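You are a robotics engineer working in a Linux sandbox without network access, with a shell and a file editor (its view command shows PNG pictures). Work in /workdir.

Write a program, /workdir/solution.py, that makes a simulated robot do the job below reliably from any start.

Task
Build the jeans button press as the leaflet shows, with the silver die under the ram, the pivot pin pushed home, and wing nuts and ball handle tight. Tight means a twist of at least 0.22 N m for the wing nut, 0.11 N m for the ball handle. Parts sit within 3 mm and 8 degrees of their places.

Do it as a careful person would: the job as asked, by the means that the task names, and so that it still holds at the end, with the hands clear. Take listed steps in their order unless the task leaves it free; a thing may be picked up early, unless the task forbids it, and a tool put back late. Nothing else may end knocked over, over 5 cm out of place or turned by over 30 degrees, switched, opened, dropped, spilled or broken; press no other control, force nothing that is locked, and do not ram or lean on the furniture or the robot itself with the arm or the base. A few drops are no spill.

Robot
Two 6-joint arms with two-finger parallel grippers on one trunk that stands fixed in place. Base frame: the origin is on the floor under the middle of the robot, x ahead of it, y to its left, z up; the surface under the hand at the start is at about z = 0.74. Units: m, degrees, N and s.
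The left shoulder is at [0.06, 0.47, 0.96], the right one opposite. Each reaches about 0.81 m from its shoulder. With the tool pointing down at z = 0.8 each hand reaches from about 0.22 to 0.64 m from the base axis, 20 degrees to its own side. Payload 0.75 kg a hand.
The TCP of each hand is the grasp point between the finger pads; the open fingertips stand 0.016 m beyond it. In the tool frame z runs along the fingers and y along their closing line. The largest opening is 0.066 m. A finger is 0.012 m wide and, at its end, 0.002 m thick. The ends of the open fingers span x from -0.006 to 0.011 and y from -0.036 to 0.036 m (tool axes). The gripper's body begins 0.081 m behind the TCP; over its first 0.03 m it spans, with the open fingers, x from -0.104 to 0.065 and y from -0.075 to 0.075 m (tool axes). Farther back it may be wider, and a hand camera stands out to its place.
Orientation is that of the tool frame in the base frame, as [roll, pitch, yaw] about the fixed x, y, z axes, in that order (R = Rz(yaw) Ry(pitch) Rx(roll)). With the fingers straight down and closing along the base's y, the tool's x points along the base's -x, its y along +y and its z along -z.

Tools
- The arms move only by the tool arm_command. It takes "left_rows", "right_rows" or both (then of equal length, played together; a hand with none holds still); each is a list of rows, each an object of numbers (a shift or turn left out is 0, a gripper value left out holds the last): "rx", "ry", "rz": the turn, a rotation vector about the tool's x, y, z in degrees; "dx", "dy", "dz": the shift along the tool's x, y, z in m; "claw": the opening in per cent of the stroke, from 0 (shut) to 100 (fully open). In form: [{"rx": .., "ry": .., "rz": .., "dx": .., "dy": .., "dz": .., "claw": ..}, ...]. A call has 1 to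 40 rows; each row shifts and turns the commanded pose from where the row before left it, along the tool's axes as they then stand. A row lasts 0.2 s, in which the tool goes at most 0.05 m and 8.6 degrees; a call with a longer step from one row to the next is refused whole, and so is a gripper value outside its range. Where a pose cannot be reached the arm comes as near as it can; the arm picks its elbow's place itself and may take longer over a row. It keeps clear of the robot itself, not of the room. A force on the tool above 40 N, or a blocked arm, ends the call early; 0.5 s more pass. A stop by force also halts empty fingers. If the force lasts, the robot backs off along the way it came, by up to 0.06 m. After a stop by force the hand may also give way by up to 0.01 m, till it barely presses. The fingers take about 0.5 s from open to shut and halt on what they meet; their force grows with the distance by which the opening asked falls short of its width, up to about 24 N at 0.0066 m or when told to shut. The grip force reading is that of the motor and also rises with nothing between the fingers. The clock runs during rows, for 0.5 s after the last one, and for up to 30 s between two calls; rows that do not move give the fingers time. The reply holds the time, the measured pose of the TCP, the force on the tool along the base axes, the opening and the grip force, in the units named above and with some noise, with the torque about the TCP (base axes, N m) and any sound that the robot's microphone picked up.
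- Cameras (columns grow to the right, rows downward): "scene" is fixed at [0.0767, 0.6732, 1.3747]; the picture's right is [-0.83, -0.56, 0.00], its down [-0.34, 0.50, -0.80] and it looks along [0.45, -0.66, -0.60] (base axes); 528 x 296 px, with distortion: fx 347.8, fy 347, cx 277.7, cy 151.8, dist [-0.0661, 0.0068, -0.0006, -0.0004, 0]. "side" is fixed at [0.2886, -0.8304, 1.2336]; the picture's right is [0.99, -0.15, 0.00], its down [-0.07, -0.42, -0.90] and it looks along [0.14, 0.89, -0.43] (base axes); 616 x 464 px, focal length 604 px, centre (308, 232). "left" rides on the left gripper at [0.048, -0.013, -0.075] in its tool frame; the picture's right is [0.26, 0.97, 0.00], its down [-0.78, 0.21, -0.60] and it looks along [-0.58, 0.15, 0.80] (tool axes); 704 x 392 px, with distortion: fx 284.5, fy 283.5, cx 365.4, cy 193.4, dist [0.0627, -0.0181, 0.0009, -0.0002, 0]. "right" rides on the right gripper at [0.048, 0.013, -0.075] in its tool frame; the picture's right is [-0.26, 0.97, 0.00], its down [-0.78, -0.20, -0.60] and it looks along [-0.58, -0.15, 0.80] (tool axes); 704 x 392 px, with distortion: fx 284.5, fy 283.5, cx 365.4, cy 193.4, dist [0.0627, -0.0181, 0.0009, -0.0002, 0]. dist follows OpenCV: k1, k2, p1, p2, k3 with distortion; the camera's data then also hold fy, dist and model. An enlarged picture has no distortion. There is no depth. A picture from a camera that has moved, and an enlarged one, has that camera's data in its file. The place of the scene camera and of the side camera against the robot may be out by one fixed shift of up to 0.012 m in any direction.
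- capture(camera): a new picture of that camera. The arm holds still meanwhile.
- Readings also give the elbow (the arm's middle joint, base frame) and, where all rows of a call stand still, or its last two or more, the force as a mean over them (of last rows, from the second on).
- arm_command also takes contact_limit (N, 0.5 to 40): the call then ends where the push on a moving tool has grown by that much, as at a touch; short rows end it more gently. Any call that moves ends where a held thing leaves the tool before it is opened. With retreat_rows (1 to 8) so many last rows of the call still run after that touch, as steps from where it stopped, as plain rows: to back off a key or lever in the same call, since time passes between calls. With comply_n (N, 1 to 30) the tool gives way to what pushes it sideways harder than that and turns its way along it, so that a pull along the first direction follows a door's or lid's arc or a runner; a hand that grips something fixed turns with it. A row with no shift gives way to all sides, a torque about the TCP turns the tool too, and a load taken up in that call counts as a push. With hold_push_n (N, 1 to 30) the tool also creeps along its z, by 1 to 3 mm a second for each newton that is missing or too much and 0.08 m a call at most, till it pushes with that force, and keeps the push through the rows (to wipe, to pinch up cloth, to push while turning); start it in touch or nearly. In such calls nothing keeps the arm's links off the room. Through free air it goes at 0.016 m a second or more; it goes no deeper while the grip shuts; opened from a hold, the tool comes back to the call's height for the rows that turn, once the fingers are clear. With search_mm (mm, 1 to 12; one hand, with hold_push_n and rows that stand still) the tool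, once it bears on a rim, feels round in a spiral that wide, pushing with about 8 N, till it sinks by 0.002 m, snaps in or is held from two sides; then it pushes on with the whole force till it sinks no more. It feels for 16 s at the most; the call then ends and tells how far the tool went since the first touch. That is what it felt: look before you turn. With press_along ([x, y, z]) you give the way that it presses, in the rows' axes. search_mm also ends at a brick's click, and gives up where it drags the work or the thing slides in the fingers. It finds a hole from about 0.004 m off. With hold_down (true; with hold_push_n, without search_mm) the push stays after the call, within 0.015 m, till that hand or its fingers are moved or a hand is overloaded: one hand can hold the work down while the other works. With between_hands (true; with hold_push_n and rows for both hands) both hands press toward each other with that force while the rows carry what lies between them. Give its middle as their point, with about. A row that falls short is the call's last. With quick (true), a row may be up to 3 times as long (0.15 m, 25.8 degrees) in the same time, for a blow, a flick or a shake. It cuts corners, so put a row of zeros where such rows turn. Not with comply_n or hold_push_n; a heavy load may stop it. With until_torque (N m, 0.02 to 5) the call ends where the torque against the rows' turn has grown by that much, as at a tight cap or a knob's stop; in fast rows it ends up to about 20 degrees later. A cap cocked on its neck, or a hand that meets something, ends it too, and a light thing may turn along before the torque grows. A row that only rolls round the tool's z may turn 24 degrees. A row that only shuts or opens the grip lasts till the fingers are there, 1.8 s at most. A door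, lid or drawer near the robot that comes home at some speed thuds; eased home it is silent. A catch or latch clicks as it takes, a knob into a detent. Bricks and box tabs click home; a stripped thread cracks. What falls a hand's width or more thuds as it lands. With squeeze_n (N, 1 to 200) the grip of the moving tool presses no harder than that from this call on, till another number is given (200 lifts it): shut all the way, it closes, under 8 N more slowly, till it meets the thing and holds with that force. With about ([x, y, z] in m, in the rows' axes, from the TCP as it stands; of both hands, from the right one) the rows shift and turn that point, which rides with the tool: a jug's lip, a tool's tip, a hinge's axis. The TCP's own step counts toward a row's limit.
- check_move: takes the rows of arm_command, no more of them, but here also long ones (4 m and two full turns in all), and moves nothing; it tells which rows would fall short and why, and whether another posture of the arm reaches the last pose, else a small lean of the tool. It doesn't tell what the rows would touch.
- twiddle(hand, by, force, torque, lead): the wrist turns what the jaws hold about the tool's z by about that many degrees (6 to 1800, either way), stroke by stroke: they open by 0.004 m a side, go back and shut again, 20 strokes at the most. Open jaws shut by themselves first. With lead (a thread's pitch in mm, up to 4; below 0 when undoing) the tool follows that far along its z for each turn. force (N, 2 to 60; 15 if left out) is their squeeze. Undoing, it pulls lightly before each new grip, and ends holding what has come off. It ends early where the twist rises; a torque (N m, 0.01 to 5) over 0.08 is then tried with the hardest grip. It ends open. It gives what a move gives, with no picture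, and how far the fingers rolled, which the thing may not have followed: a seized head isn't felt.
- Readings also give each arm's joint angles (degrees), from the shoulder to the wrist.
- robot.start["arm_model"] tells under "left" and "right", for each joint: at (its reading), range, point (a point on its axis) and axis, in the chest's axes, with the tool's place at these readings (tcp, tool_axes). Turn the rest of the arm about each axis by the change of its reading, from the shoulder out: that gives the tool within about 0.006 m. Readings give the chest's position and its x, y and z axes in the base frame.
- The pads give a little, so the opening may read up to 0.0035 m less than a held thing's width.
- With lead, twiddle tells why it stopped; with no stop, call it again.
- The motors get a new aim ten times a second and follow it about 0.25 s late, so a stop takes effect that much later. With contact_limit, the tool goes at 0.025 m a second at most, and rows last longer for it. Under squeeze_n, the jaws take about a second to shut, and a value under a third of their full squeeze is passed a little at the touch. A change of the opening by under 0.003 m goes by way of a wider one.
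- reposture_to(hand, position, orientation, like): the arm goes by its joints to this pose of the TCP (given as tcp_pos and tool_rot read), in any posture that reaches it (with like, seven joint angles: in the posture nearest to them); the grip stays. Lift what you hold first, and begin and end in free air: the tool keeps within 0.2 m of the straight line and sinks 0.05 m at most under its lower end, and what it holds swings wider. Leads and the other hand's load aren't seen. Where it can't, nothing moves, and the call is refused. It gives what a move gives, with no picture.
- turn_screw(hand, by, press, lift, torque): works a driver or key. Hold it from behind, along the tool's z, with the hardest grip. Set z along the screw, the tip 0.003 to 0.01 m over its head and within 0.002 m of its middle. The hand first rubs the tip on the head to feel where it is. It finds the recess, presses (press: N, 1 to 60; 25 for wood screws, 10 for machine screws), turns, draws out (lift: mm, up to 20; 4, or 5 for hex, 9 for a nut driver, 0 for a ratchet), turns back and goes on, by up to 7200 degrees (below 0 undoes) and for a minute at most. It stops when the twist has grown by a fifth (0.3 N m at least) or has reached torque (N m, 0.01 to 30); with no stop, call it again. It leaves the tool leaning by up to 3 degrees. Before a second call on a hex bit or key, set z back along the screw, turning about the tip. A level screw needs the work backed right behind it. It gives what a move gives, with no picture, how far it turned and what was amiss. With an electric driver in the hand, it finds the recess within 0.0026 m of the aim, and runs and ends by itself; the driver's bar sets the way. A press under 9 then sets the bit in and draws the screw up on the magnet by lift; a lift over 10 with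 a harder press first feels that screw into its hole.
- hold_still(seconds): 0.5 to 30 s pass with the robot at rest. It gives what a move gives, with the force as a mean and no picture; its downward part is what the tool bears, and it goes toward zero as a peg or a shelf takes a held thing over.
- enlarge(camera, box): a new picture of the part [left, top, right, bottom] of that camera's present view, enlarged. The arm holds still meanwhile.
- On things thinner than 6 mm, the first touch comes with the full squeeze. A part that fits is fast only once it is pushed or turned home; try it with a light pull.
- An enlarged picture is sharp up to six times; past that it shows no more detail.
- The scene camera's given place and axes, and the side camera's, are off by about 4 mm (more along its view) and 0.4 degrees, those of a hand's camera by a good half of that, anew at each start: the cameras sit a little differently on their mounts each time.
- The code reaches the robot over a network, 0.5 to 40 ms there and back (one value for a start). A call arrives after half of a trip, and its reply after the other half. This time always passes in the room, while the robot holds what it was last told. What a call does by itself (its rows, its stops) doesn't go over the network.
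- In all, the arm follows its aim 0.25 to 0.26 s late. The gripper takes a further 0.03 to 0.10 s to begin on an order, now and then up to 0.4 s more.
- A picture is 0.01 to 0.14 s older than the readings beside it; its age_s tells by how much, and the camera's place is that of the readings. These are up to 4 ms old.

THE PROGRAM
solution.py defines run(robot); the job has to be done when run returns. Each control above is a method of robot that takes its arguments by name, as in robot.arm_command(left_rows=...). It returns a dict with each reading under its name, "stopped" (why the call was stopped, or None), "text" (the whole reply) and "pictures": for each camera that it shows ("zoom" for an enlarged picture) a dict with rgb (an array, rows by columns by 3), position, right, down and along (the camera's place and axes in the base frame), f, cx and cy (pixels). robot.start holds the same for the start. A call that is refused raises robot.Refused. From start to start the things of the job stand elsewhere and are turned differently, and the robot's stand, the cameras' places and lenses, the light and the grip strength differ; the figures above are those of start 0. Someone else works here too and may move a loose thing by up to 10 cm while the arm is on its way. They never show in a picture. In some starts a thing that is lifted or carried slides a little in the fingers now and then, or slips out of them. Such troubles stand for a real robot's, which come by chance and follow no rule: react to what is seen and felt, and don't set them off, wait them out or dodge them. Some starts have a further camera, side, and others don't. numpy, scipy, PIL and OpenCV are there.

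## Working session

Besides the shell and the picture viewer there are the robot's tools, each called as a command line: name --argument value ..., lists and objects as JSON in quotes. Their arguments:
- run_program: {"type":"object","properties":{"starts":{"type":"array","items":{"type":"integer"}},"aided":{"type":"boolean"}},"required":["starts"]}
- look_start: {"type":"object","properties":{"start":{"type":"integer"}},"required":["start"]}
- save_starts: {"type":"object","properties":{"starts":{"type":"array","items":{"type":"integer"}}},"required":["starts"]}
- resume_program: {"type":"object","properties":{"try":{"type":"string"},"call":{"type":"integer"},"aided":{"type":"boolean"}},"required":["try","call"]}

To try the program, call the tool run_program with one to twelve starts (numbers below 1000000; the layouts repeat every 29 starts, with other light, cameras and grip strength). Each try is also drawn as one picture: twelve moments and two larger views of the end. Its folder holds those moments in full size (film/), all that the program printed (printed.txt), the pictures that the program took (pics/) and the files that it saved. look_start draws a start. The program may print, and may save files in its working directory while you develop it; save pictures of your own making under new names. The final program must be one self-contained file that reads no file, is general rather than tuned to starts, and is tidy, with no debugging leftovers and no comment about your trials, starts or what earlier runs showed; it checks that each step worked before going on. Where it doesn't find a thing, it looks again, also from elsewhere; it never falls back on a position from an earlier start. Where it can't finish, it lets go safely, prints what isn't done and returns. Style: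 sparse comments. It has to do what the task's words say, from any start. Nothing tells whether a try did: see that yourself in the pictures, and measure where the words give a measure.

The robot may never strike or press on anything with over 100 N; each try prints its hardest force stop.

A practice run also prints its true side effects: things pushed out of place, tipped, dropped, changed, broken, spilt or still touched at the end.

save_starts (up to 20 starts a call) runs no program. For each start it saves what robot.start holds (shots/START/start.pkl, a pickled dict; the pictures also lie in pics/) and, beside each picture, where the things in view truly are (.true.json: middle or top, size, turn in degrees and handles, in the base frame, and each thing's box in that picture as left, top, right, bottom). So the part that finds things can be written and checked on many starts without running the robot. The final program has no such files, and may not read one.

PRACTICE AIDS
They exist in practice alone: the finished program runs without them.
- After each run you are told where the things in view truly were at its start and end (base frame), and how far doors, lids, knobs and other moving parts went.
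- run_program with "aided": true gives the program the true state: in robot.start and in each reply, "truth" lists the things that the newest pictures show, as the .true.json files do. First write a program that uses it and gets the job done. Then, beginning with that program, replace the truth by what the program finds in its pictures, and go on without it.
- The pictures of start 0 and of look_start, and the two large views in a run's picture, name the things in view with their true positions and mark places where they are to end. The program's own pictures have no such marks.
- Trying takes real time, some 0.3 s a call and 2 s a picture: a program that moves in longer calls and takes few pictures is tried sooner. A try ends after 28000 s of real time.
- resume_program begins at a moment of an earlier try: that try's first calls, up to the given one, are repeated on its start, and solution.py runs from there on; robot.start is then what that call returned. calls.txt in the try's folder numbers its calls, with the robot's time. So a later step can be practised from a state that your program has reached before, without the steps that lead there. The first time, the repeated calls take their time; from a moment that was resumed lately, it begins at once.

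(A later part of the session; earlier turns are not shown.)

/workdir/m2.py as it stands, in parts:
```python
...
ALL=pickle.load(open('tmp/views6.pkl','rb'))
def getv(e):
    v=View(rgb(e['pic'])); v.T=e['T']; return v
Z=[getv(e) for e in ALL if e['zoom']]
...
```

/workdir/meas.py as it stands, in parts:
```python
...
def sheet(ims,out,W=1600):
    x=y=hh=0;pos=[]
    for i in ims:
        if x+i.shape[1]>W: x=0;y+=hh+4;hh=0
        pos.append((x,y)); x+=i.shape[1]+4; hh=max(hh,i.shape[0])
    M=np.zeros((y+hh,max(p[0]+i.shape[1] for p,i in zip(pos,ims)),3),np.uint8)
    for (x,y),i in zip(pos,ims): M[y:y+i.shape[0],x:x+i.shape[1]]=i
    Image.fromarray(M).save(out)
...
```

```bash
cd /workdir; cat src/devlog.py exp/basic.py tools.py meas.py m2.py m3.py mont.py lay.py; cat exp/e3.py
```

```text
import pickle as _pk, time as _tm, os as _os


class Logged:
    def __init__(self, robot):
        self._r = robot; self.start = robot.start; self.Refused = robot.Refused; self.log = []; self.n = 0
        self.log.append((0, 'start', {}, self._slim(robot.start)))
    def _slim(self, r):
        o = {k: v for k, v in r.items() if k != 'pictures'}
        o['pictures'] = {k: {a: b for a, b in p.items() if a != 'rgb'} for k, p in r.get('pictures', {}).items()}
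        return o
    def __getattr__(self, name):
        f = getattr(self._r, name)
        def call(**kw):
            self.n += 1
            r = f(**kw)
            self.log.append((self.n, name, kw, self._slim(r)))
            return r
        return call
    def save(self):
        _pk.dump(self.log, open('log.pkl', 'wb'))

D=math.radians
def read(r,h): return pose(Rotation.from_euler('xyz',r[h+'_tool_rot'],degrees=True).as_matrix(),r[h+'_tcp_pos'])
def joints(r,h):
    q=np.radians(np.delete(np.array(r[h+'_joint angles']),2))
    return q*([-1,1,1,-1,1,-1] if h=='left' else 1)
def torows(Ts):
    out=[]
    for A,B in zip(Ts[:-1],Ts[1:]):
        d=inv(A)@B; w=np.degrees(rotvec(d[:3,:3]))
        out.append(dict(dx=float(d[0,3]),dy=float(d[1,3]),dz=float(d[2,3]),rx=float(w[0]),ry=float(w[1]),rz=float(w[2])))
    return out
def line(A,B,step=0.04,ang=8):
    rv=rotvec(A[:3,:3].T@B[:3,:3])
    n=int(max(1,np.ceil(np.linalg.norm(B[:3,3]-A[:3,3])/step),np.ceil(np.degrees(np.linalg.norm(rv))/ang)))
    return [pose(A[:3,:3]@rot(rv*t),A[:3,3]+(B[:3,3]-A[:3,3])*t) for t in np.linspace(0,1,n+1)]
CH={'left':Chain([0.06,0.47,0.96]),'right':Chain([0.06,-0.47,0.96])}
class Basic:
    def __init__(s,robot):
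        s.robot=robot; s.r=robot.start; s.cmd={h:read(s.r,h) for h in CH}
    def send(s,h,Ts,claw=None,still=0,**kw):
        rows=torows(Ts)+[{} for _ in range(still)]
        if claw is not None: rows[0]['claw']=claw
        for i in range(0,len(rows),40):
            s.r=s.robot.arm_command(**{h+'_rows':rows[i:i+40]},**kw)
        s.cmd[h]=Ts[-1]
        T=read(s.r,h)
        print(s.robot.n,h,'cmd',np.round(Ts[-1][:3,3],4),'err mm',np.round((T[:3,3]-Ts[-1][:3,3])*1e3,1),'deg',np.round(np.degrees(rotvec(T[:3,:3]@Ts[-1][:3,:3].T)),1),'F',s.r[h+'_force'],'w',s.r[h+'_gripper_width'],s.r['stopped'] or '',s.r['clock'])
        return s.r
    def go(s,h,T,step=0.04,**kw): return s.send(h,line(s.cmd[h],T,step),**kw)
    def goj(s,h,T,**kw):
        a,b=CH[h].ik(s.cmd[h],0.605),CH[h].ik(T)
        if b is None: print('NO IK',T[:3,3]); return None
        for n in range(1,100):
            Ts=[CH[h].fk(a+(b-a)*t) for t in np.linspace(0,1,n+1)]
            if all(np.linalg.norm([r['dx'],r['dy'],r['dz']])<0.045 and np.linalg.norm([r['rx'],r['ry'],r['rz']])<8.3 for r in torows(Ts)): break
        return s.send(h,Ts,**kw)
    def at(s,h,p,tilt=0,roll=0,dyaw=0):
        d=np.array(p)-CH[h].shoulder
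        return pose(tool_axes(math.atan2(d[1],d[0])+D(dyaw),D(tilt),D(roll)),p)
def run(robot):
    robot=Logged(robot)
    try: main(robot)
    finally: robot.save()
import pickle,glob,json,sys,os
import numpy as np
from PIL import Image
def lib(*names,**consts):
    g=dict(consts)
    for n in names: exec(compile(open(n).read(),n,'exec'),g)
    g.update(consts)
    return g
def load_run(d):
    log=pickle.load(open(d+'/log.pkl','rb'))
    files=sorted([f for f in glob.glob(d+'/pics/*.png') if not os.path.basename(f).startswith('000')],key=lambda f:int(os.path.basename(f).split('_')[0]))
    out=[];k=0;last=log[0][3]
    for n,name,kw,r in log[1:]:
        if 'left_tcp_pos' in r: last=r
        for cam,p in r['pictures'].items():
            p=dict(p); p['file']=files[k]; k+=1
            out.append(dict(n=n,cam=kw.get('camera',cam),zoom=cam=='zoom',pic=p,state=last))
    return log,out
def rgb(p):
    p=dict(p); p['rgb']=np.array(Image.open(p['file']).convert('RGB')); return p
from tools import *
from scipy.optimize import least_squares
g=lib('src/kin.py','src/cam.py','exp/basic.py',PIXEL_CENTRE=0.5,BOARD_Z=0.746,GRID=0.02,GRID_ORIGIN=np.array([0.492,-0.02])); globals().update(g)
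np.set_printoptions(linewidth=200,suppress=True,precision=2)
def build(d):
    log,pics=load_run(d); obs={'left':[],'right':[]}
    for e in pics:
        v=e['v']=View(rgb(e['pic'])); h=e['cam']; e['tool']=read(e['state'],h); e['q']=joints(e['state'],h); e['X']=inv(e['tool'])@v.told
        if e['zoom']: continue
        f=fit_grid(v,v.T)
        if f and len(f[2])>600:
            T=f[0]; tt=T@inv(e['X']); T[:2,3]-=np.round((tt[:2,3]-e['tool'][:2,3])/0.02)*0.02
            e['T']=T; obs[h].append(e)
    def m1(x,e):
        ch=CH[e['cam']]; return shifted(ch.fk(e['q']+x[:6])@inv(ch.fk(e['q']))@e['tool'],x[12:15])@pose(rot(x[6:9]),x[9:12])@e['X']
    X={}
    for h in obs:
        def f(x):
            o=[]
            for e in obs[h]:
                P=m1(x,e)@inv(e['X']);T=e['T']@inv(e['X']); o.append(np.r_[(T[:3,3]-P[:3,3])*1e3,np.degrees(rotvec(T[:3,:3]@P[:3,:3].T))*3])
            return np.r_[np.ravel(o),x*np.r_[[10]*6,[60]*3,[60]*6]]
        s=least_squares(f,np.zeros(15),loss='soft_l1'); X[h]=s.x
        print(h,len(obs[h]),s.fun[:-15].reshape(-1,6).std(0),np.degrees(s.x[:9]),s.x[9:]*1e3)
    for i,e in enumerate(pics):
        e['v'].T=m1(X[e['cam']],e); e['mount']=pose(rot(X[e['cam']][6:9]),X[e['cam']][9:12])@e['X']
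        src=pics[i-1] if e['zoom'] else e
        if 'T' in src: e['v'].T=src['T']@inv(src['v'].told)@e['v'].told
    return pics
def rect(v,F,u0,u1,v0,v1,sc=8,step=5):
    """F: plane pose (x,y in plane), ranges in mm"""
    U,V=np.meshgrid(np.arange(u0,u1,1/sc),np.arange(v1,v0,-1/sc))
    P=apply(F,np.stack([U,V,0*U],-1)*1e-3); px=v.project(P).astype(np.float32)
    im=cv2.remap(v.rgb,px,None,cv2.INTER_CUBIC); ov=im.copy()
    for u in range(int(np.ceil(u0/step))*step,int(u1)+1,step):
        x=int(round((u-u0)*sc)); cv2.line(ov,(x,0),(x,im.shape[0]),(0,255,255),1)
    for w in range(int(np.ceil(v0/step))*step,int(v1)+1,step):
        y=int(round((v1-w)*sc)); cv2.line(ov,(0,y),(im.shape[1],y),(0,255,255),1)
    im=cv2.addWeighted(im,0.7,ov,0.3,0)
    for u in range(int(np.ceil(u0/step/2))*step*2,int(u1)+1,step*2): cv2.putText(im,str(u),(int((u-u0)*sc)+1,10),0,0.35,(255,0,255),1)
    for w in range(int(np.ceil(v0/step/2))*step*2,int(v1)+1,step*2): cv2.putText(im,str(w),(0,int((v1-w)*sc)-1),0,0.35,(255,0,255),1)
    return im
def sheet(ims,out,W=1600):
    x=y=hh=0;pos=[]
    for i in ims:
        if x+i.shape[1]>W: x=0;y+=hh+4;hh=0
        pos.append((x,y)); x+=i.shape[1]+4; hh=max(hh,i.shape[0])
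    M=np.zeros((y+hh,max(p[0]+i.shape[1] for p,i in zip(pos,ims)),3),np.uint8)
    for (x,y),i in zip(pos,ims): M[y:y+i.shape[0],x:x+i.shape[1]]=i
    Image.fromarray(M).save(out)
def side(v,p):
    a=unit([*(v.T[:2,3]-p[:2]),0]); return pose(np.column_stack([np.cross(UP,a),UP,a]),p)
if __name__=='__main__':
    pics=build('runs/006_start0')
    Z=[e for e in pics if e['zoom']]
    for k in (0,2,3,5,6,13,16,17,18):
        v=Z[k]['v']; p,t=grid_marks(v,1.6); d=v.on_level(p,0.746); tt=v.on_level(p+t,0.746)-d; ac=(abs(tt[:,0])>abs(tt[:,1])).astype(int)
        r=(d[np.arange(len(d)),ac]-GRID_ORIGIN[ac]+0.01)%0.02-0.01
        print(k,[round(float(np.median(r[ac==a]))*1e3,2) for a in(0,1)],len(p),Z[k]['pic']['f'])
    pickle.dump([dict(pic=e['pic'],T=e['v'].T,zoom=e['zoom'],cam=e['cam'],mount=e['mount'],width=e['state'][e['cam']+'_gripper_width']) for e in pics],open('tmp/views6.pkl','wb'))
from meas import *
ALL=pickle.load(open('tmp/views6.pkl','rb'))
def getv(e):
    v=View(rgb(e['pic'])); v.T=e['T']; return v
Z=[getv(e) for e in ALL if e['zoom']]
D=math.radians
FR=pose(rot_z(D(91)),[0.456,-0.292,0.746]); BA=pose(rot_z(D(-90)),[0.479,-0.02,0.746]); LE=pose(rot_z(D(-105)),[0.614,-0.109,0.746])
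def hz(T,z): return T@pose(None,[0,0,z*1e-3])
def vy(T,y): return T@pose(np.array([[1,0,0],[0,0,-1],[0,1,0.]]),[0,y*1e-3,0])
if __name__=='__main__':
    sheet([rect(Z[21],hz(FR,8),-105,105,-30,30,6),rect(Z[22],vy(FR,14),-70,60,0,180,5),rect(Z[27],vy(FR,14),-10,60,125,180,8),rect(Z[26],hz(FR,170),0,60,-25,25,8),rect(Z[20],vy(LE,-6),-90,90,-5,30,8),rect(Z[12],hz(BA,20),-130,30,-60,60,4),rect(Z[15],hz(BA,20),0,130,-60,60,4)],'tmp/a.png')
from m2 import *
def P(*a): return np.array(a)
def plane(p,yaw): return vy(pose(rot_z(D(yaw)),p),0)
ims=[]
for k,p,r,h in((0,P(.408,.153,.746),14,32),(6,P(.568,.231,.746),14,32),(8,P(.535,.317,.746),14,32),(19,P(.613,-.348,.746),20,44)):
    ims.append(rect(Z[k],side(Z[k],p),-r,r,-6,h,12,2 if 0 else 5))
ims.append(rect(Z[13],plane(P(.581,.037,.746),42),-20,20,-5,22,12)); ims.append(rect(Z[13],plane(P(.581,.037,.746),222),-20,20,-5,22,12) if 0 else rect(Z[3],pose(rot_z(D(107)),[.329,.139,.755]),-20,20,-10,10,12))
ims.append(rect(Z[5],pose(rot_z(D(-90)),[.322,.05,.756]),-45,45,-12,12,10))
ims.append(rect(Z[10],side(Z[10],P(.35,.357,.74)),-16,16,-5,100,5))
ims.append(rect(Z[18],pose(None,[.378,-.21,.754]),-28,28,-12,12,12))
ims.append(rect(Z[28],hz(FR,118),-50,-10,-20,20,10)); ims.append(rect(Z[25],hz(FR,118),-50,-10,-20,20,10))
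sheet(ims,'tmp/a.png')
F=[e for e in ALL if e['zoom']][29:]
ims=[]
for e in F[1:4:1]:
    v=getv(e); v.T=e['mount']; 
    ims.append(v.rgb); print(e['width'])
sheet(ims,'tmp/b.png',1420)
import sys
from PIL import Image
def mont(files,out,cols=2,scale=1.0):
    ims=[Image.open(f).convert('RGB') for f in files]
    ims=[i.resize((int(i.width*scale),int(i.height*scale)),Image.LANCZOS) for i in ims]
    w=max(i.width for i in ims);h=max(i.height for i in ims)
    rows=(len(ims)+cols-1)//cols
    M=Image.new('RGB',(w*cols,h*rows))
    for k,i in enumerate(ims): M.paste(i,((k%cols)*w,(k//cols)*h))
    M.save(out)
if __name__=='__main__':
    mont(sys.argv[4:],sys.argv[1],int(sys.argv[2]),float(sys.argv[3]))
import json,glob,pickle,sys
import numpy as np
for s in range(29):
    th={}
    fs=glob.glob(f'shots/{s}/pics/*.true.json')
    if not fs: continue
    for f in fs:
        for t in json.load(open(f))['things']:
            th[(t['name'],tuple(t['centre']))]=t
    st=pickle.load(open(f'shots/{s}/start.pkl','rb'))
    print('START',s,list(st['pictures']),st['left_tcp_pos'],st['right_tcp_pos'],st['chest position'], st['pictures']['scene']['position'])
    print('   ',' | '.join(f"{k[0].split()[0][:6] if k[0].split()[0]!='press' else k[0].split()[1]} {t['centre'][0]:.3f},{t['centre'][1]:.3f},{t['foot_top_z'][0]:.3f} y{t['yaw']:.0f}"+(f" t{t['tilt']}" if t['tilt'] else '') for k,t in sorted(th.items())))
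def main(robot):
    B=Basic(robot)
    import builtins; builtins.print=lambda *a,**k:None
    B.goj('right',B.at('right',[0.25,-0.5,1.1]))
    def view(h,p,dist,tilt,roll,size,dyaw=0):
        p=np.array(p); T=B.at(h,p,tilt,roll,dyaw)
        c=np.array([0.048,0,-0.075]); T[:3,3]=p-T[:3,:3]@(c+unit([-0.3,0,0.95])*dist)
        if CH[h].ik(T,0.595) is None: robot.log.append((0,'note',dict(p=p),dict(pictures={}))); return
        hi=shifted(T,[0,0,max(0,0.97-T[2,3])])
        if CH[h].ik(hi,0.595) is None:
            hi[:2,3]-=unit(T[:2,3]-CH[h].shoulder[:2])*0.05
        B.goj(h,hi); B.goj(h,T,still=4)
        v=View(robot.capture(camera=h)['pictures'][h])
        f=fit_grid(v,v.T)
        if f:
            X=inv(read(B.r,h))@v.told; tt=f[0]@inv(X); v.T=f[0].copy(); v.T[:2,3]-=np.round((tt[:2,3]-read(B.r,h)[:2,3])/0.02)*0.02
        u=v.project(p); r=size/dist*284
        robot.enlarge(camera=h,box=[float(max(0,u[0]-r*1.8)),float(max(0,u[1]-r)),float(min(704,u[0]+r*1.8)),float(min(392,u[1]+r))])
        B.goj(h,hi)
    L='left'
    for p,d,s in(([0.408,0.153,0.759],0.16,0.022),([0.329,0.139,0.755],0.16,0.022),([0.322,0.06,0.755],0.16,0.028),([0.568,0.231,0.759],0.16,0.022),([0.535,0.317,0.759],0.16,0.022),([0.35,0.357,0.783],0.2,0.055)):
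        view(L,p,d,30,0,s); view(L,p,d,10,140,s)
    view(L,[0.48,0.05,0.77],0.2,15,0,0.06); view(L,[0.581,0.037,0.755],0.2,40,0,0.025);view(L,[0.45,0.0,0.77],0.18,35,0,0.04)
    B.goj(L,B.at(L,[0.25,0.5,1.1]))
    R='right'
    view(R,[0.48,-0.09,0.77],0.22,15,0,0.05);view(R,[0.286,-0.073,0.759],0.17,10,0,0.022);view(R,[0.378,-0.21,0.755],0.24,5,0,0.03);view(R,[0.378,-0.21,0.755],0.24,20,-40,0.03,30)
    view(R,[0.613,-0.348,0.763],0.2,30,0,0.025,-20);view(R,[0.614,-0.109,0.756],0.24,30,0,0.06)
    for tilt,roll,dy in((5,0,0),(40,0,-25),(35,0,50),(0,150,0),(0,-90,0),(0,90,0)):
        view(R,[0.456,-0.292,0.84],0.27,tilt,roll,0.1,dy)
    view(R,[0.456,-0.29,0.89],0.2,40,0,0.045,-25); view(R,[0.456,-0.30,0.88],0.18,5,90,0.04)
    B.goj(R,B.at(R,[0.25,-0.5,1.1]))
    for c in(100,60,30,10,0):
        B.send(L,[B.cmd[L]]*2,claw=c,still=3); robot.capture(camera=L); robot.enlarge(camera=L,box=[230,70,500,220])
    T=B.at(L,[0.45,0.135,0.775],0); T[:3,:3]=tool_axes(-math.pi/2,0)
    B.goj(L,shifted(T,[0,0,0.1])); B.go(L,T,step=0.015)
    for i in range(8):
        B.go(L,shifted(B.cmd[L],[0,-0.01,0]),step=0.005)
    B.go(L,shifted(B.cmd[L],[0,0.06,0]));B.go(L,shifted(B.cmd[L],[0,0.0,0.1]))
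```

View /workdir/start0/pics/000_side.png

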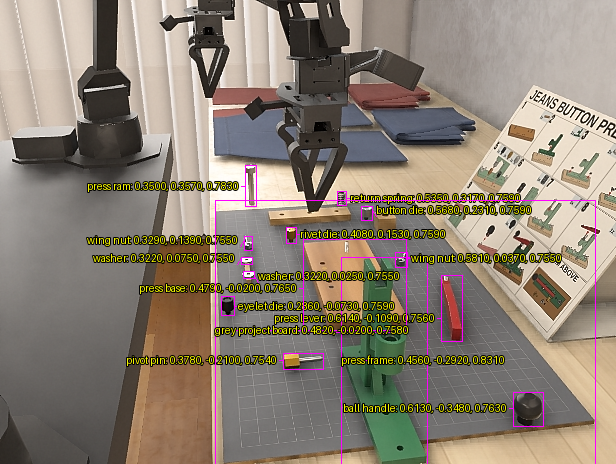

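```bash
cd /workdir; for d in runs/002_start0 runs/003_start0 runs/005_start1; do echo $d; ls $d/pics | tr '\n' ' '; done; python3 lay.py
```

```text
runs/002_start0
000_left.json 000_left.png 000_right.json 000_right.png 000_scene.json 000_scene.png 000_side.json 000_side.png 001_zoom.json 001_zoom.png 002_zoom.json 002_zoom.png 003_zoom.json 003_zoom.png 004_zoom.json 004_zoom.png 005_zoom.json 005_zoom.png 006_zoom.json 006_zoom.png 007_zoom.json 007_zoom.png 008_zoom.json 008_zoom.png 009_zoom.json 009_zoom.png 010_zoom.json 010_zoom.png runs/003_start0
000_left.json 000_left.png 000_right.json 000_right.png 000_scene.json 000_scene.png 000_side.json 000_side.png 004_right.json 004_right.png 005_zoom.json 005_zoom.png 006_zoom.json 006_zoom.png 007_zoom.json 007_zoom.png 008_zoom.json 008_zoom.png 042_right.json 042_right.png 044_right.json 044_right.png 045_zoom.json 045_zoom.png 046_zoom.json 046_zoom.png 047_zoom.json 047_zoom.png 048_zoom.json 048_zoom.png 049_zoom.json 049_zoom.png runs/005_start1
000_left.json 000_left.png 000_right.json 000_right.png 000_scene.json 000_scene.png 000_side.json 000_side.png START 0 ['scene', 'right', 'left', 'side'] [0.2841, 0.0607, 1.0585] [0.3782, -0.2474, 1.007] [0.0, 0.0001, 0.9599] [0.0767 0.6732 1.3747]
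    ball 0.613,-0.348,0.746 y122 | button 0.568,0.231,0.746 y135 | eyelet 0.286,-0.073,0.746 y-98 | grey 0.482,-0.020,0.740 y-90 | pivot 0.378,-0.210,0.746 y-90 t90 | base 0.479,-0.020,0.746 y-90 | frame 0.456,-0.292,0.746 y91 | lever 0.614,-0.109,0.746 y-105 | ram 0.350,0.357,0.740 y77 | return 0.535,0.317,0.746 y120 | rivet 0.408,0.153,0.746 y6 | washer 0.322,0.025,0.754 y-90 | washer 0.322,0.075,0.754 y-90 | wing 0.329,0.139,0.746 y107 | wing 0.581,0.037,0.746 y42
START 1 ['scene', 'right', 'left', 'side'] [0.3414, 0.0936, 1.0301] [0.3408, -0.2429, 1.0369] [0.0001, 0.0, 0.96] [ 0.2671 -0.784   1.3807]
    ball 0.581,-0.247,0.746 y165 | button 0.413,0.170,0.746 y-73 | eyelet 0.339,0.063,0.746 y146 | grey 0.532,-0.070,0.740 y-90 | pivot 0.428,-0.260,0.746 y-90 t90 | base 0.529,-0.070,0.746 y-90 | frame 0.491,-0.358,0.746 y162 | lever 0.647,-0.057,0.746 y-67 | ram 0.663,0.195,0.746 y-29 | return 0.588,0.080,0.746 y-1 | rivet 0.342,0.127,0.746 y-137 | washer 0.372,-0.025,0.754 y-90 | washer 0.372,0.025,0.754 y-90 | wing 0.396,-0.211,0.746 y-163 | wing 0.441,0.000,0.746 y-74
START 2 ['scene', 'right', 'left', 'side'] [0.3423, 0.0906, 0.9938] [0.3463, -0.2352, 1.0695] [0.0001, -0.0, 0.96] [ 0.285  -0.0433  2.1347]
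    ball 0.317,-0.303,0.746 y-42 | button 0.504,0.226,0.746 y164 | eyelet 0.278,0.059,0.746 y173 | grey 0.482,0.030,0.740 y-90 | pivot 0.378,-0.160,0.746 y-90 t90 | base 0.479,0.030,0.746 y-90 | frame 0.593,-0.290,0.746 y164 | lever 0.384,0.028,0.746 y-90 | ram 0.570,-0.096,0.746 y41 | return 0.565,0.152,0.746 y-71 | rivet 0.329,0.285,0.746 y-59 | washer 0.322,0.075,0.754 y-90 | washer 0.322,0.125,0.754 y-90 | wing 0.306,-0.248,0.746 y68 | wing 0.351,0.209,0.746 y70
START 3 ['scene', 'right', 'left', 'side'] [0.3646, 0.205, 1.0473] [0.2787, -0.0797, 1.0802] [0.0001, -0.0, 0.9601] [-0.0191  0.1285  2.0756]
    ball 0.285,-0.123,0.746 y103 | button 0.595,0.118,0.746 y-76 | eyelet 0.554,0.432,0.746 y-85 | grey 0.482,0.130,0.740 y-90 | pivot 0.378,-0.060,0.746 y-90 t90 | base 0.479,0.130,0.746 y-90 | frame 0.547,-0.111,0.746 y170 | lever 0.384,0.128,0.746 y-90 | ram 0.415,0.302,0.746 y3 | return 0.274,0.176,0.746 y129 | rivet 0.293,0.295,0.746 y71 | washer 0.322,0.175,0.754 y-90 | washer 0.322,0.225,0.754 y-90 | wing 0.285,-0.044,0.746 y63 | wing 0.496,-0.262,0.740 y80
START 4 ['scene', 'right', 'left', 'side'] [0.3531, 0.0095, 0.9602] [0.3265, -0.3705, 1.015] [0.0001, 0.0001, 0.96] [0.1184 0.1899 2.0587]
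    ball 0.373,-0.364,0.746 y-155 | button 0.286,0.006,0.746 y-108 | eyelet 0.559,0.041,0.746 y-8 | grey 0.482,-0.120,0.740 y-90 | pivot 0.378,-0.310,0.746 y-90 t90 | base 0.479,-0.120,0.746 y-90 | frame 0.580,-0.312,0.746 y-165 | lever 0.604,-0.112,0.746 y124 | ram 0.656,-0.010,0.746 y79 | return 0.448,0.067,0.746 y140 | rivet 0.342,-0.110,0.746 y119 | washer 0.322,-0.075,0.754 y-90 | washer 0.322,-0.025,0.754 y-90 | wing 0.331,-0.516,0.740 y-27 | wing 0.438,-0.338,0.746 y-20
START 5 ['scene', 'right', 'left', 'side'] [0.4029, 0.5862, 0.9717] [0.3304, -0.4285, 1.0431] [-0.0, 0.0001, 0.9599] [ 0.1524 -0.1197  1.8909]
    ball 0.360,-0.263,0.746 y4 | button 0.286,-0.106,0.746 y83 | eyelet 0.590,0.039,0.746 y-19 | pivot 0.378,-0.310,0.746 y-90 t90 | base 0.479,-0.120,0.746 y-90 | frame 0.537,-0.362,0.746 y-81 | lever 0.372,-0.041,0.746 y-106 | ram 0.517,0.083,0.746 y-55 | return 0.508,0.035,0.746 y-130 | rivet 0.599,0.126,0.744 y-11 t90 | washer 0.322,-0.075,0.754 y-90 | washer 0.322,-0.025,0.754 y-90 | wing 0.280,-0.065,0.746 y-18 | wing 0.429,0.103,0.746 y137
START 6 ['scene', 'right', 'left', 'side'] [0.3087, 0.1746, 1.0799] [0.2661, -0.1156, 1.074] [-0.0, -0.0001, 0.96] [0.3188 0.2841 1.7869]
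    ball 0.538,-0.163,0.746 y39 | button 0.388,0.393,0.738 y180 t90 | eyelet 0.659,0.278,0.746 y78 | grey 0.532,0.030,0.740 y-90 | pivot 0.428,-0.160,0.746 y-90 t90 | base 0.529,0.030,0.746 y-90 | frame 0.633,-0.218,0.746 y99 | lever 0.448,0.104,0.746 y-92 | ram 0.330,0.251,0.746 y-64 | return 0.376,0.291,0.746 y113 | rivet 0.525,0.240,0.746 y-104 | washer 0.372,0.075,0.754 y-90 | washer 0.372,0.125,0.754 y-90 | wing 0.344,-0.144,0.746 y96 | wing 0.547,-0.381,0.740 y-101
START 7 ['scene', 'right', 'left', 'side'] [0.3745, 0.1861, 1.0138] [0.3306, -0.1275, 1.048] [0.0002, 0.0, 0.9598] [0.3136 0.7187 1.4171]
    ball 0.314,-0.310,0.740 y38 t180 | button 0.460,0.243,0.746 y-143 | button 0.773,0.079,0.740 y-94 | eyelet 0.559,0.313,0.746 y77 | grey 0.432,0.080,0.740 y-90 | pivot 0.328,-0.110,0.746 y-90 t90 | base 0.429,0.080,0.746 y-90 | frame 0.475,-0.242,0.746 y151 | lever 0.458,-0.071,0.746 y-178 | ram 0.577,0.110,0.746 y12 | return 0.605,0.268,0.746 y-88 | rivet 0.289,0.383,0.746 y171 | washer 0.272,0.175,0.754 y-90 | wing 0.362,0.244,0.746 y-54 | wing 0.568,-0.008,0.746 y127
START 8 ['scene', 'right', 'left', 'side'] [0.3376, 0.1068, 1.0395] [0.3071, -0.1771, 1.0615] [0.0001, -0.0001, 0.96] [0.0997 0.3562 2.129 ]
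    ball 0.284,-0.406,0.728 y41 t69 | button 0.612,0.085,0.746 y177 | eyelet 0.598,0.291,0.746 y-51 | grey 0.482,0.030,0.740 y-90 | pivot 0.378,-0.160,0.746 y-90 t90 | base 0.479,0.030,0.746 y-90 | frame 0.557,-0.351,0.740 y26 t3 | lever 0.528,-0.144,0.746 y-179 | ram 0.598,0.184,0.746 y-141 | return 0.372,0.369,0.746 y37 | rivet 0.316,0.225,0.746 y114 | washer 0.322,0.075,0.754 y-90 | washer 0.322,0.125,0.754 y-90 | wing 0.339,-0.305,0.746 y-163 | wing 0.574,-0.100,0.746 y-95
START 9 ['scene', 'right', 'left', 'side'] [0.3415, 0.0946, 1.0228] [0.3741, -0.266, 0.99] [0.0001, -0.0002, 0.9602] [ 0.3193 -0.916   1.2372]
    ball 0.355,-0.280,0.746 y-118 | button 0.373,0.232,0.746 y164 | eyelet 0.567,0.297,0.738 y-1 t90 | grey 0.532,-0.070,0.740 y-90 | pivot 0.428,-0.260,0.746 y-90 t90 | base 0.529,-0.070,0.746 y-90 | frame 0.460,-0.392,0.746 y89 | lever 0.435,-0.050,0.746 y-76 | ram 0.633,0.166,0.746 y14 | return 0.518,0.152,0.746 y-121 | rivet 0.327,0.193,0.746 y31 | washer 0.372,-0.025,0.754 y-90 | washer 0.372,0.025,0.754 y-90 | wing 0.602,-0.380,0.746 y-115 | wing 0.614,0.023,0.746 y-118
START 10 ['scene', 'right', 'left', 'side'] [0.3191, 0.1538, 1.0597] [0.2765, -0.0885, 1.0684] [-0.0001, 0.0003, 0.9599] [0.0217 1.008  1.5844]
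    ball 0.572,-0.368,0.740 y104 | button 0.280,0.294,0.746 y-145 | eyelet 0.466,0.183,0.746 y-21 | grey 0.482,0.030,0.740 y-90 | pivot 0.378,-0.160,0.746 y-90 t90 | base 0.479,0.030,0.746 y-90 | frame 0.609,-0.122,0.746 y71 | lever 0.384,0.028,0.746 y-90 | ram 0.617,0.324,0.746 y-112 | return 0.413,0.340,0.746 y52 | rivet 0.586,0.157,0.746 y179 | washer 0.322,0.075,0.754 y-90 | washer 0.322,0.125,0.754 y-90 | wing 0.294,0.223,0.746 y168 | wing 0.468,-0.147,0.746 y175
START 11 ['scene', 'right', 'left', 'side'] [0.3541, 0.0031, 0.9608] [0.3314, -0.3618, 1.0487] [-0.0001, -0.0, 0.9601] [0.9052 0.0527 1.6165]
    ball 0.307,-0.279,0.746 y1 | button 0.426,0.191,0.743 y-1 t90 | eyelet 0.548,0.230,0.740 y-140 | grey 0.482,-0.120,0.740 y-90 | pivot 0.378,-0.310,0.746 y-90 t90 | base 0.479,-0.120,0.746 y-90 | frame 0.449,-0.447,0.746 y-162 | lever 0.351,-0.088,0.746 y-90 | ram 0.324,0.144,0.746 y67 | return 0.604,-0.062,0.746 y-111 | rivet 0.372,0.040,0.746 y-29 | washer 0.322,-0.075,0.754 y-90 | washer 0.322,-0.025,0.754 y-90 | wing 0.283,-0.175,0.746 y-115 | wing 0.289,-0.004,0.746 y-78
START 12 ['scene', 'right', 'left', 'side'] [0.3159, 0.161, 1.091] [0.3348, -0.115, 1.0144] [-0.0, 0.0001, 0.9598] [ 0.9785 -0.1856  1.5599]
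    ball 0.288,-0.127,0.746 y71 | button 0.669,0.274,0.746 y-168 | eyelet 0.346,0.399,0.746 y1 | grey 0.482,0.130,0.740 y-90 | pivot 0.378,-0.060,0.746 y-90 t90 | base 0.479,0.130,0.746 y-90 | frame 0.419,-0.250,0.740 y76 t2 | lever 0.592,0.182,0.746 y-119 | ram 0.411,0.452,0.746 y113 | return 0.278,0.170,0.746 y-155 | rivet 0.356,0.246,0.746 y-63 | washer 0.322,0.175,0.754 y-90 | washer 0.322,0.225,0.754 y-90 | wing 0.372,0.133,0.746 y6 | wing 0.438,0.343,0.746 y-7
START 13 ['scene', 'right', 'left', 'side'] [0.3505, 0.0475, 0.9614] [0.3433, -0.2394, 1.089] [0.0, -0.0001, 0.96] [ 0.7177 -0.2094  2.1105]
    ball 0.310,-0.205,0.746 y41 | button 0.396,0.010,0.746 y26 | eyelet 0.531,0.245,0.740 y112 | grey 0.482,-0.120,0.740 y-90 | pivot 0.378,-0.310,0.746 y-90 t90 | base 0.479,-0.120,0.746 y-90 | frame 0.591,-0.372,0.746 y-92 | lever 0.384,-0.122,0.746 y-90 | ram 0.409,0.267,0.732 y-1 t86 | return 0.581,0.168,0.746 y-15 | rivet 0.383,0.089,0.746 y146 | washer 0.322,-0.075,0.754 y-90 | washer 0.322,-0.025,0.754 y-90 | wing 0.300,-0.296,0.746 y-42 | wing 0.536,0.116,0.746 y176
START 14 ['scene', 'right', 'left', 'side'] [0.3763, 0.1818, 0.9866] [0.3303, -0.1274, 1.0092] [0.0001, 0.0, 0.9599] [0.0808 0.27   2.1483]
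    ball 0.305,-0.172,0.746 y-126 | button 0.580,0.314,0.746 y-42 | eyelet 0.646,0.257,0.746 y-66 | grey 0.482,0.030,0.740 y-90 | pivot 0.378,-0.160,0.746 y-90 t90 | base 0.479,0.030,0.746 y-90 | frame 0.591,-0.330,0.740 y125 t3 | lever 0.369,0.159,0.746 y-102 | ram 0.391,0.435,0.740 y-54 | return 0.616,0.180,0.746 y24 | rivet 0.644,0.300,0.746 y-110 | washer 0.322,0.075,0.754 y-90 | washer 0.322,0.125,0.754 y-90 | wing 0.372,-0.022,0.746 y171 | wing 0.385,-0.198,0.746 y158
START 15 ['scene', 'right', 'left', 'side'] [0.3233, 0.1444, 1.0126] [0.3299, -0.1287, 1.0586] [0.0001, 0.0, 0.9599] [0.1223 0.2171 1.754 ]
    ball 0.313,-0.091,0.746 y-61 | button 0.648,0.213,0.746 y-38 | eyelet 0.656,0.265,0.746 y-24 | grey 0.482,0.130,0.740 y-90 | pivot 0.378,-0.060,0.746 y-90 t90 | base 0.479,0.130,0.746 y-90 | frame 0.514,-0.255,0.740 y88 t2 | lever 0.284,0.062,0.746 y90 | ram 0.485,0.353,0.746 y24 | return 0.402,0.347,0.746 y155 | rivet 0.571,0.190,0.746 y-1 | washer 0.322,0.175,0.754 y-90 | washer 0.322,0.225,0.754 y-90 | wing 0.273,0.214,0.746 y59 | wing 0.303,-0.232,0.735 y175 t121
START 16 ['scene', 'right', 'left', 'side'] [0.354, -0.0032, 0.9607] [0.4471, -0.3486, 1.048] [0.0002, 0.0002, 0.96] [ 0.8701 -0.7271  1.3924]
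    ball 0.367,-0.426,0.740 y-94 | button 0.450,0.240,0.746 y83 | eyelet 0.304,0.090,0.746 y28 | grey 0.482,-0.070,0.740 y-90 | pivot 0.378,-0.260,0.746 y-90 t90 | base 0.479,-0.070,0.746 y-90 | frame 0.563,-0.431,0.740 y160 t5 | lever 0.631,-0.182,0.746 y-121 | ram 0.340,0.244,0.746 y-69 | return 0.580,-0.016,0.746 y-153 | rivet 0.532,0.110,0.746 y-104 | washer 0.322,-0.025,0.754 y-90 | washer 0.322,0.025,0.754 y-90 | wing 0.304,-0.331,0.746 y-152 | wing 0.394,0.019,0.746 y-168
START 17 ['scene', 'right', 'left', 'side'] [0.2901, 0.0083, 1.0439] [0.3363, -0.3027, 1.0016] [0.0, -0.0, 0.9601] [ 0.55   -0.87    1.3838]
    ball 0.443,-0.337,0.746 y44 | button 0.456,0.192,0.746 y172 | eyelet 0.528,0.011,0.746 y33 | grey 0.432,-0.120,0.740 y-90 | pivot 0.328,-0.310,0.746 y-90 t90 | base 0.429,-0.120,0.746 y-90 | frame 0.416,-0.494,0.740 y-169 t5 | lever 0.334,-0.122,0.746 y-90 | ram 0.592,-0.101,0.746 y-179 | return 0.364,0.079,0.746 y153 | rivet 0.508,0.143,0.742 y-88 t90 | washer 0.272,-0.075,0.754 y-90 | washer 0.272,-0.025,0.754 y-90 | wing 0.515,-0.242,0.746 y154 | wing 0.531,-0.187,0.746 y17
START 18 ['scene', 'right', 'left', 'side'] [0.3524, 0.0278, 0.9609] [0.3416, -0.2411, 1.0909] [0.0001, 0.0001, 0.96] [0.145  0.0662 1.7607]
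    ball 0.341,-0.249,0.746 y123 | button 0.615,0.221,0.746 y12 | eyelet 0.538,0.330,0.740 y35 | grey 0.532,-0.020,0.740 y-90 | pivot 0.428,-0.210,0.746 y-90 t90 | base 0.529,-0.020,0.746 y-90 | frame 0.466,-0.410,0.740 y116 t2 | lever 0.630,-0.193,0.746 y159 | ram 0.633,0.096,0.746 y162 | return 0.395,-0.147,0.746 y139 | rivet 0.707,0.144,0.746 y95 | washer 0.372,0.025,0.754 y-90 | washer 0.372,0.075,0.754 y-90 | wing 0.386,-0.018,0.746 y-97 | wing 0.422,0.114,0.746 y-82
START 19 ['scene', 'right', 'left', 'side'] [0.316, 0.1604, 1.0539] [0.3167, -0.1593, 1.045] [-0.0001, -0.0001, 0.9601] [0.2599 0.662  1.4219]
    ball 0.392,-0.109,0.746 y-130 | button 0.406,0.258,0.744 y-91 t90 | eyelet 0.404,0.127,0.746 y80 | grey 0.532,-0.020,0.740 y-90 | pivot 0.428,-0.210,0.746 y-90 t90 | base 0.529,-0.020,0.746 y-90 | frame 0.597,-0.316,0.746 y91 | lever 0.434,-0.022,0.746 y-90 | ram 0.646,-0.078,0.746 y16 | return 0.589,0.343,0.740 y-48 | rivet 0.585,0.197,0.746 y-126 | washer 0.372,0.025,0.754 y-90 | washer 0.372,0.075,0.754 y-90 | wing 0.337,-0.383,0.740 y104 | wing 0.536,0.187,0.746 y129
```

View /workdir/tmp/a.png

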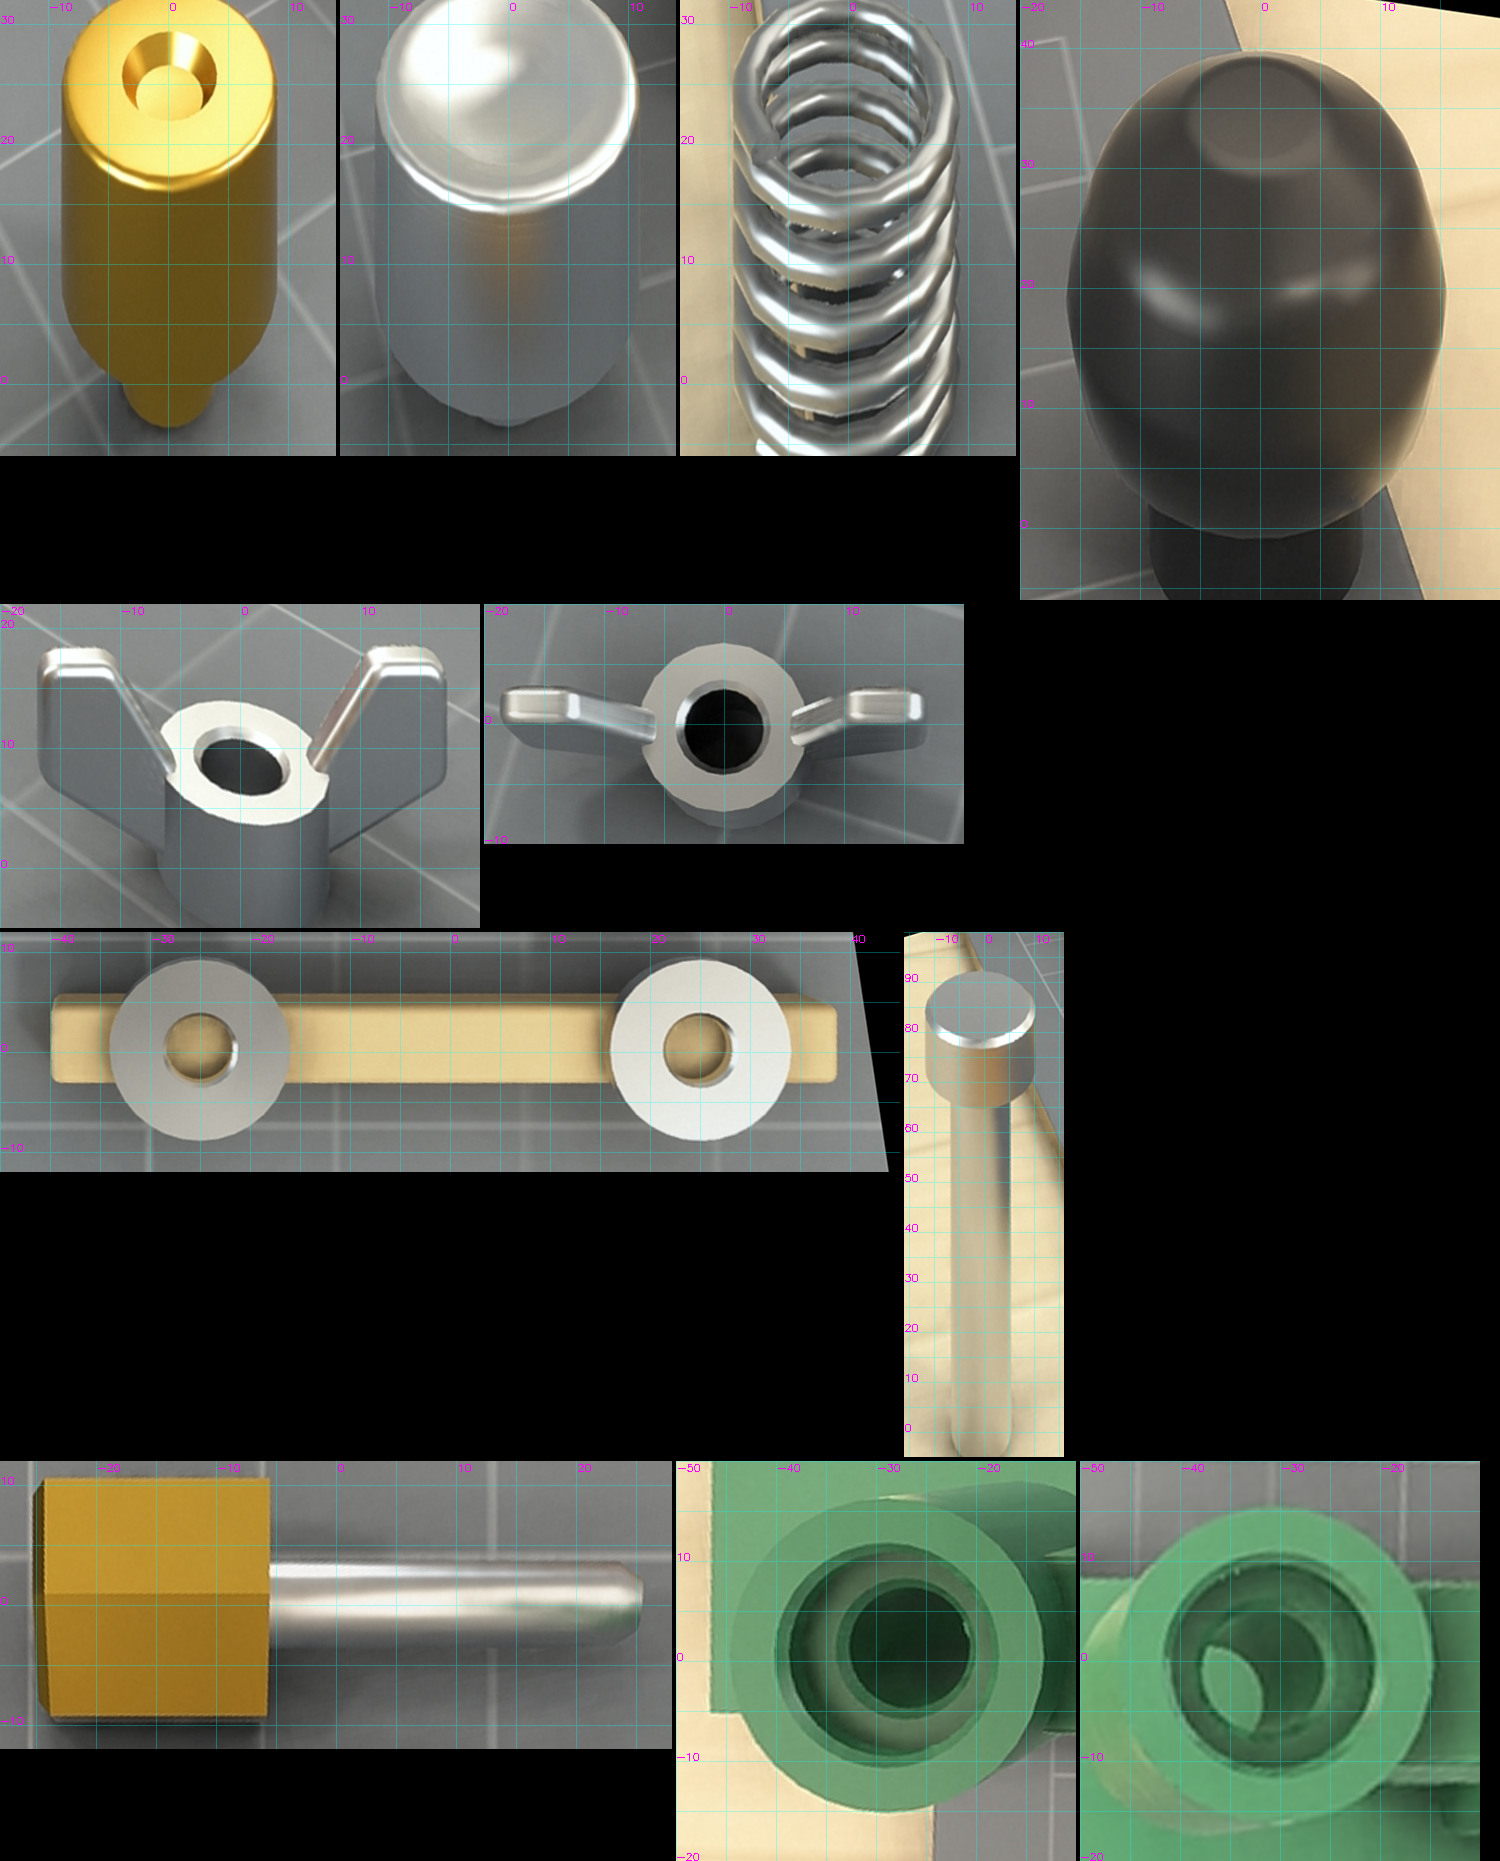

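View /workdir/tmp/b.png

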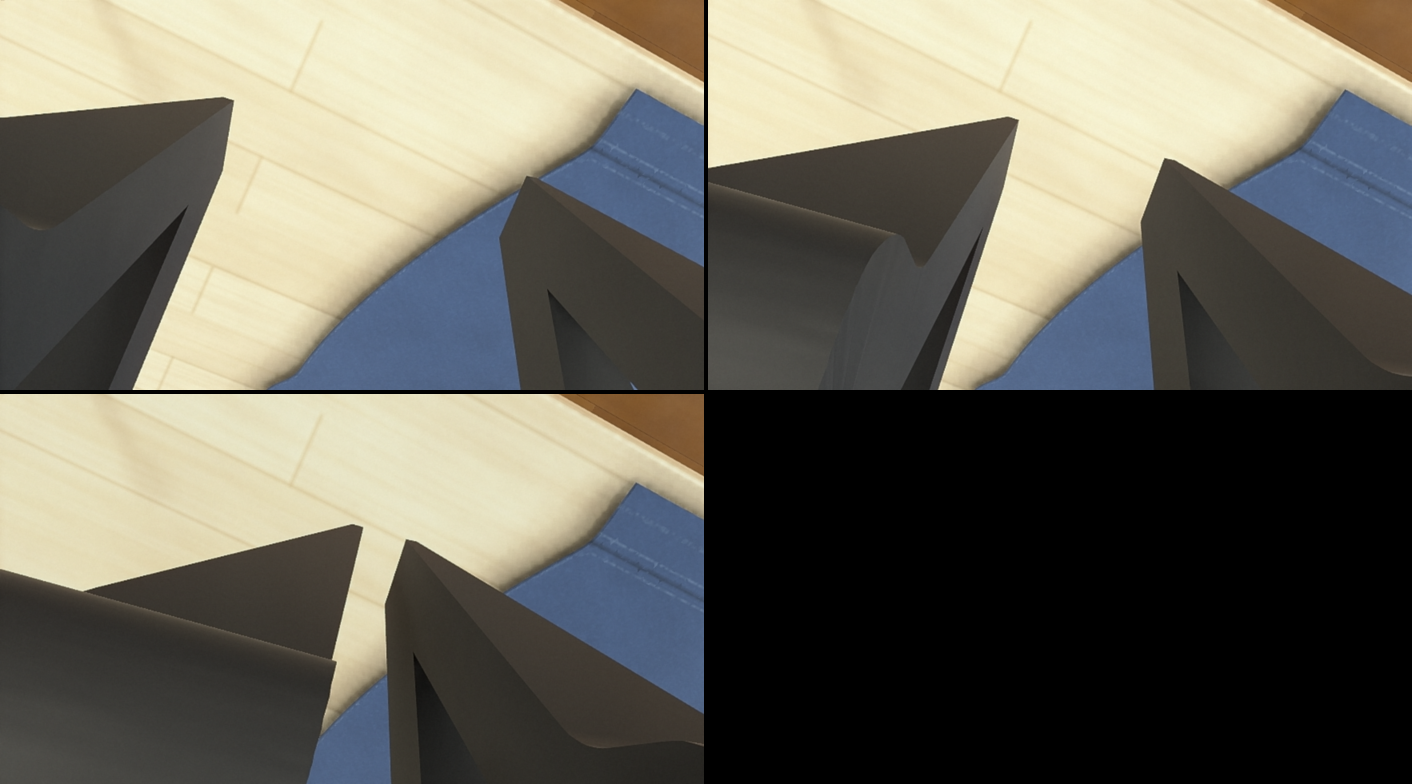

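```bash
cd /workdir; python3 mont.py tmp/c.png 2 1.0 runs/003_start0/pics/04{5,6,7,8,9}_zoom.png runs/003_start0/pics/044_right.png; python3 - <<'E'
from m2 import *
sheet([Z[k].rgb for k in (21,22,23,24,26,27)],'tmp/d.png',1420)
F=[e for e in ALL if not e['zoom']][29:]
sheet([getv(e).rgb for e in F],'tmp/e.png',1420)
E
```

```text
(no output)
```

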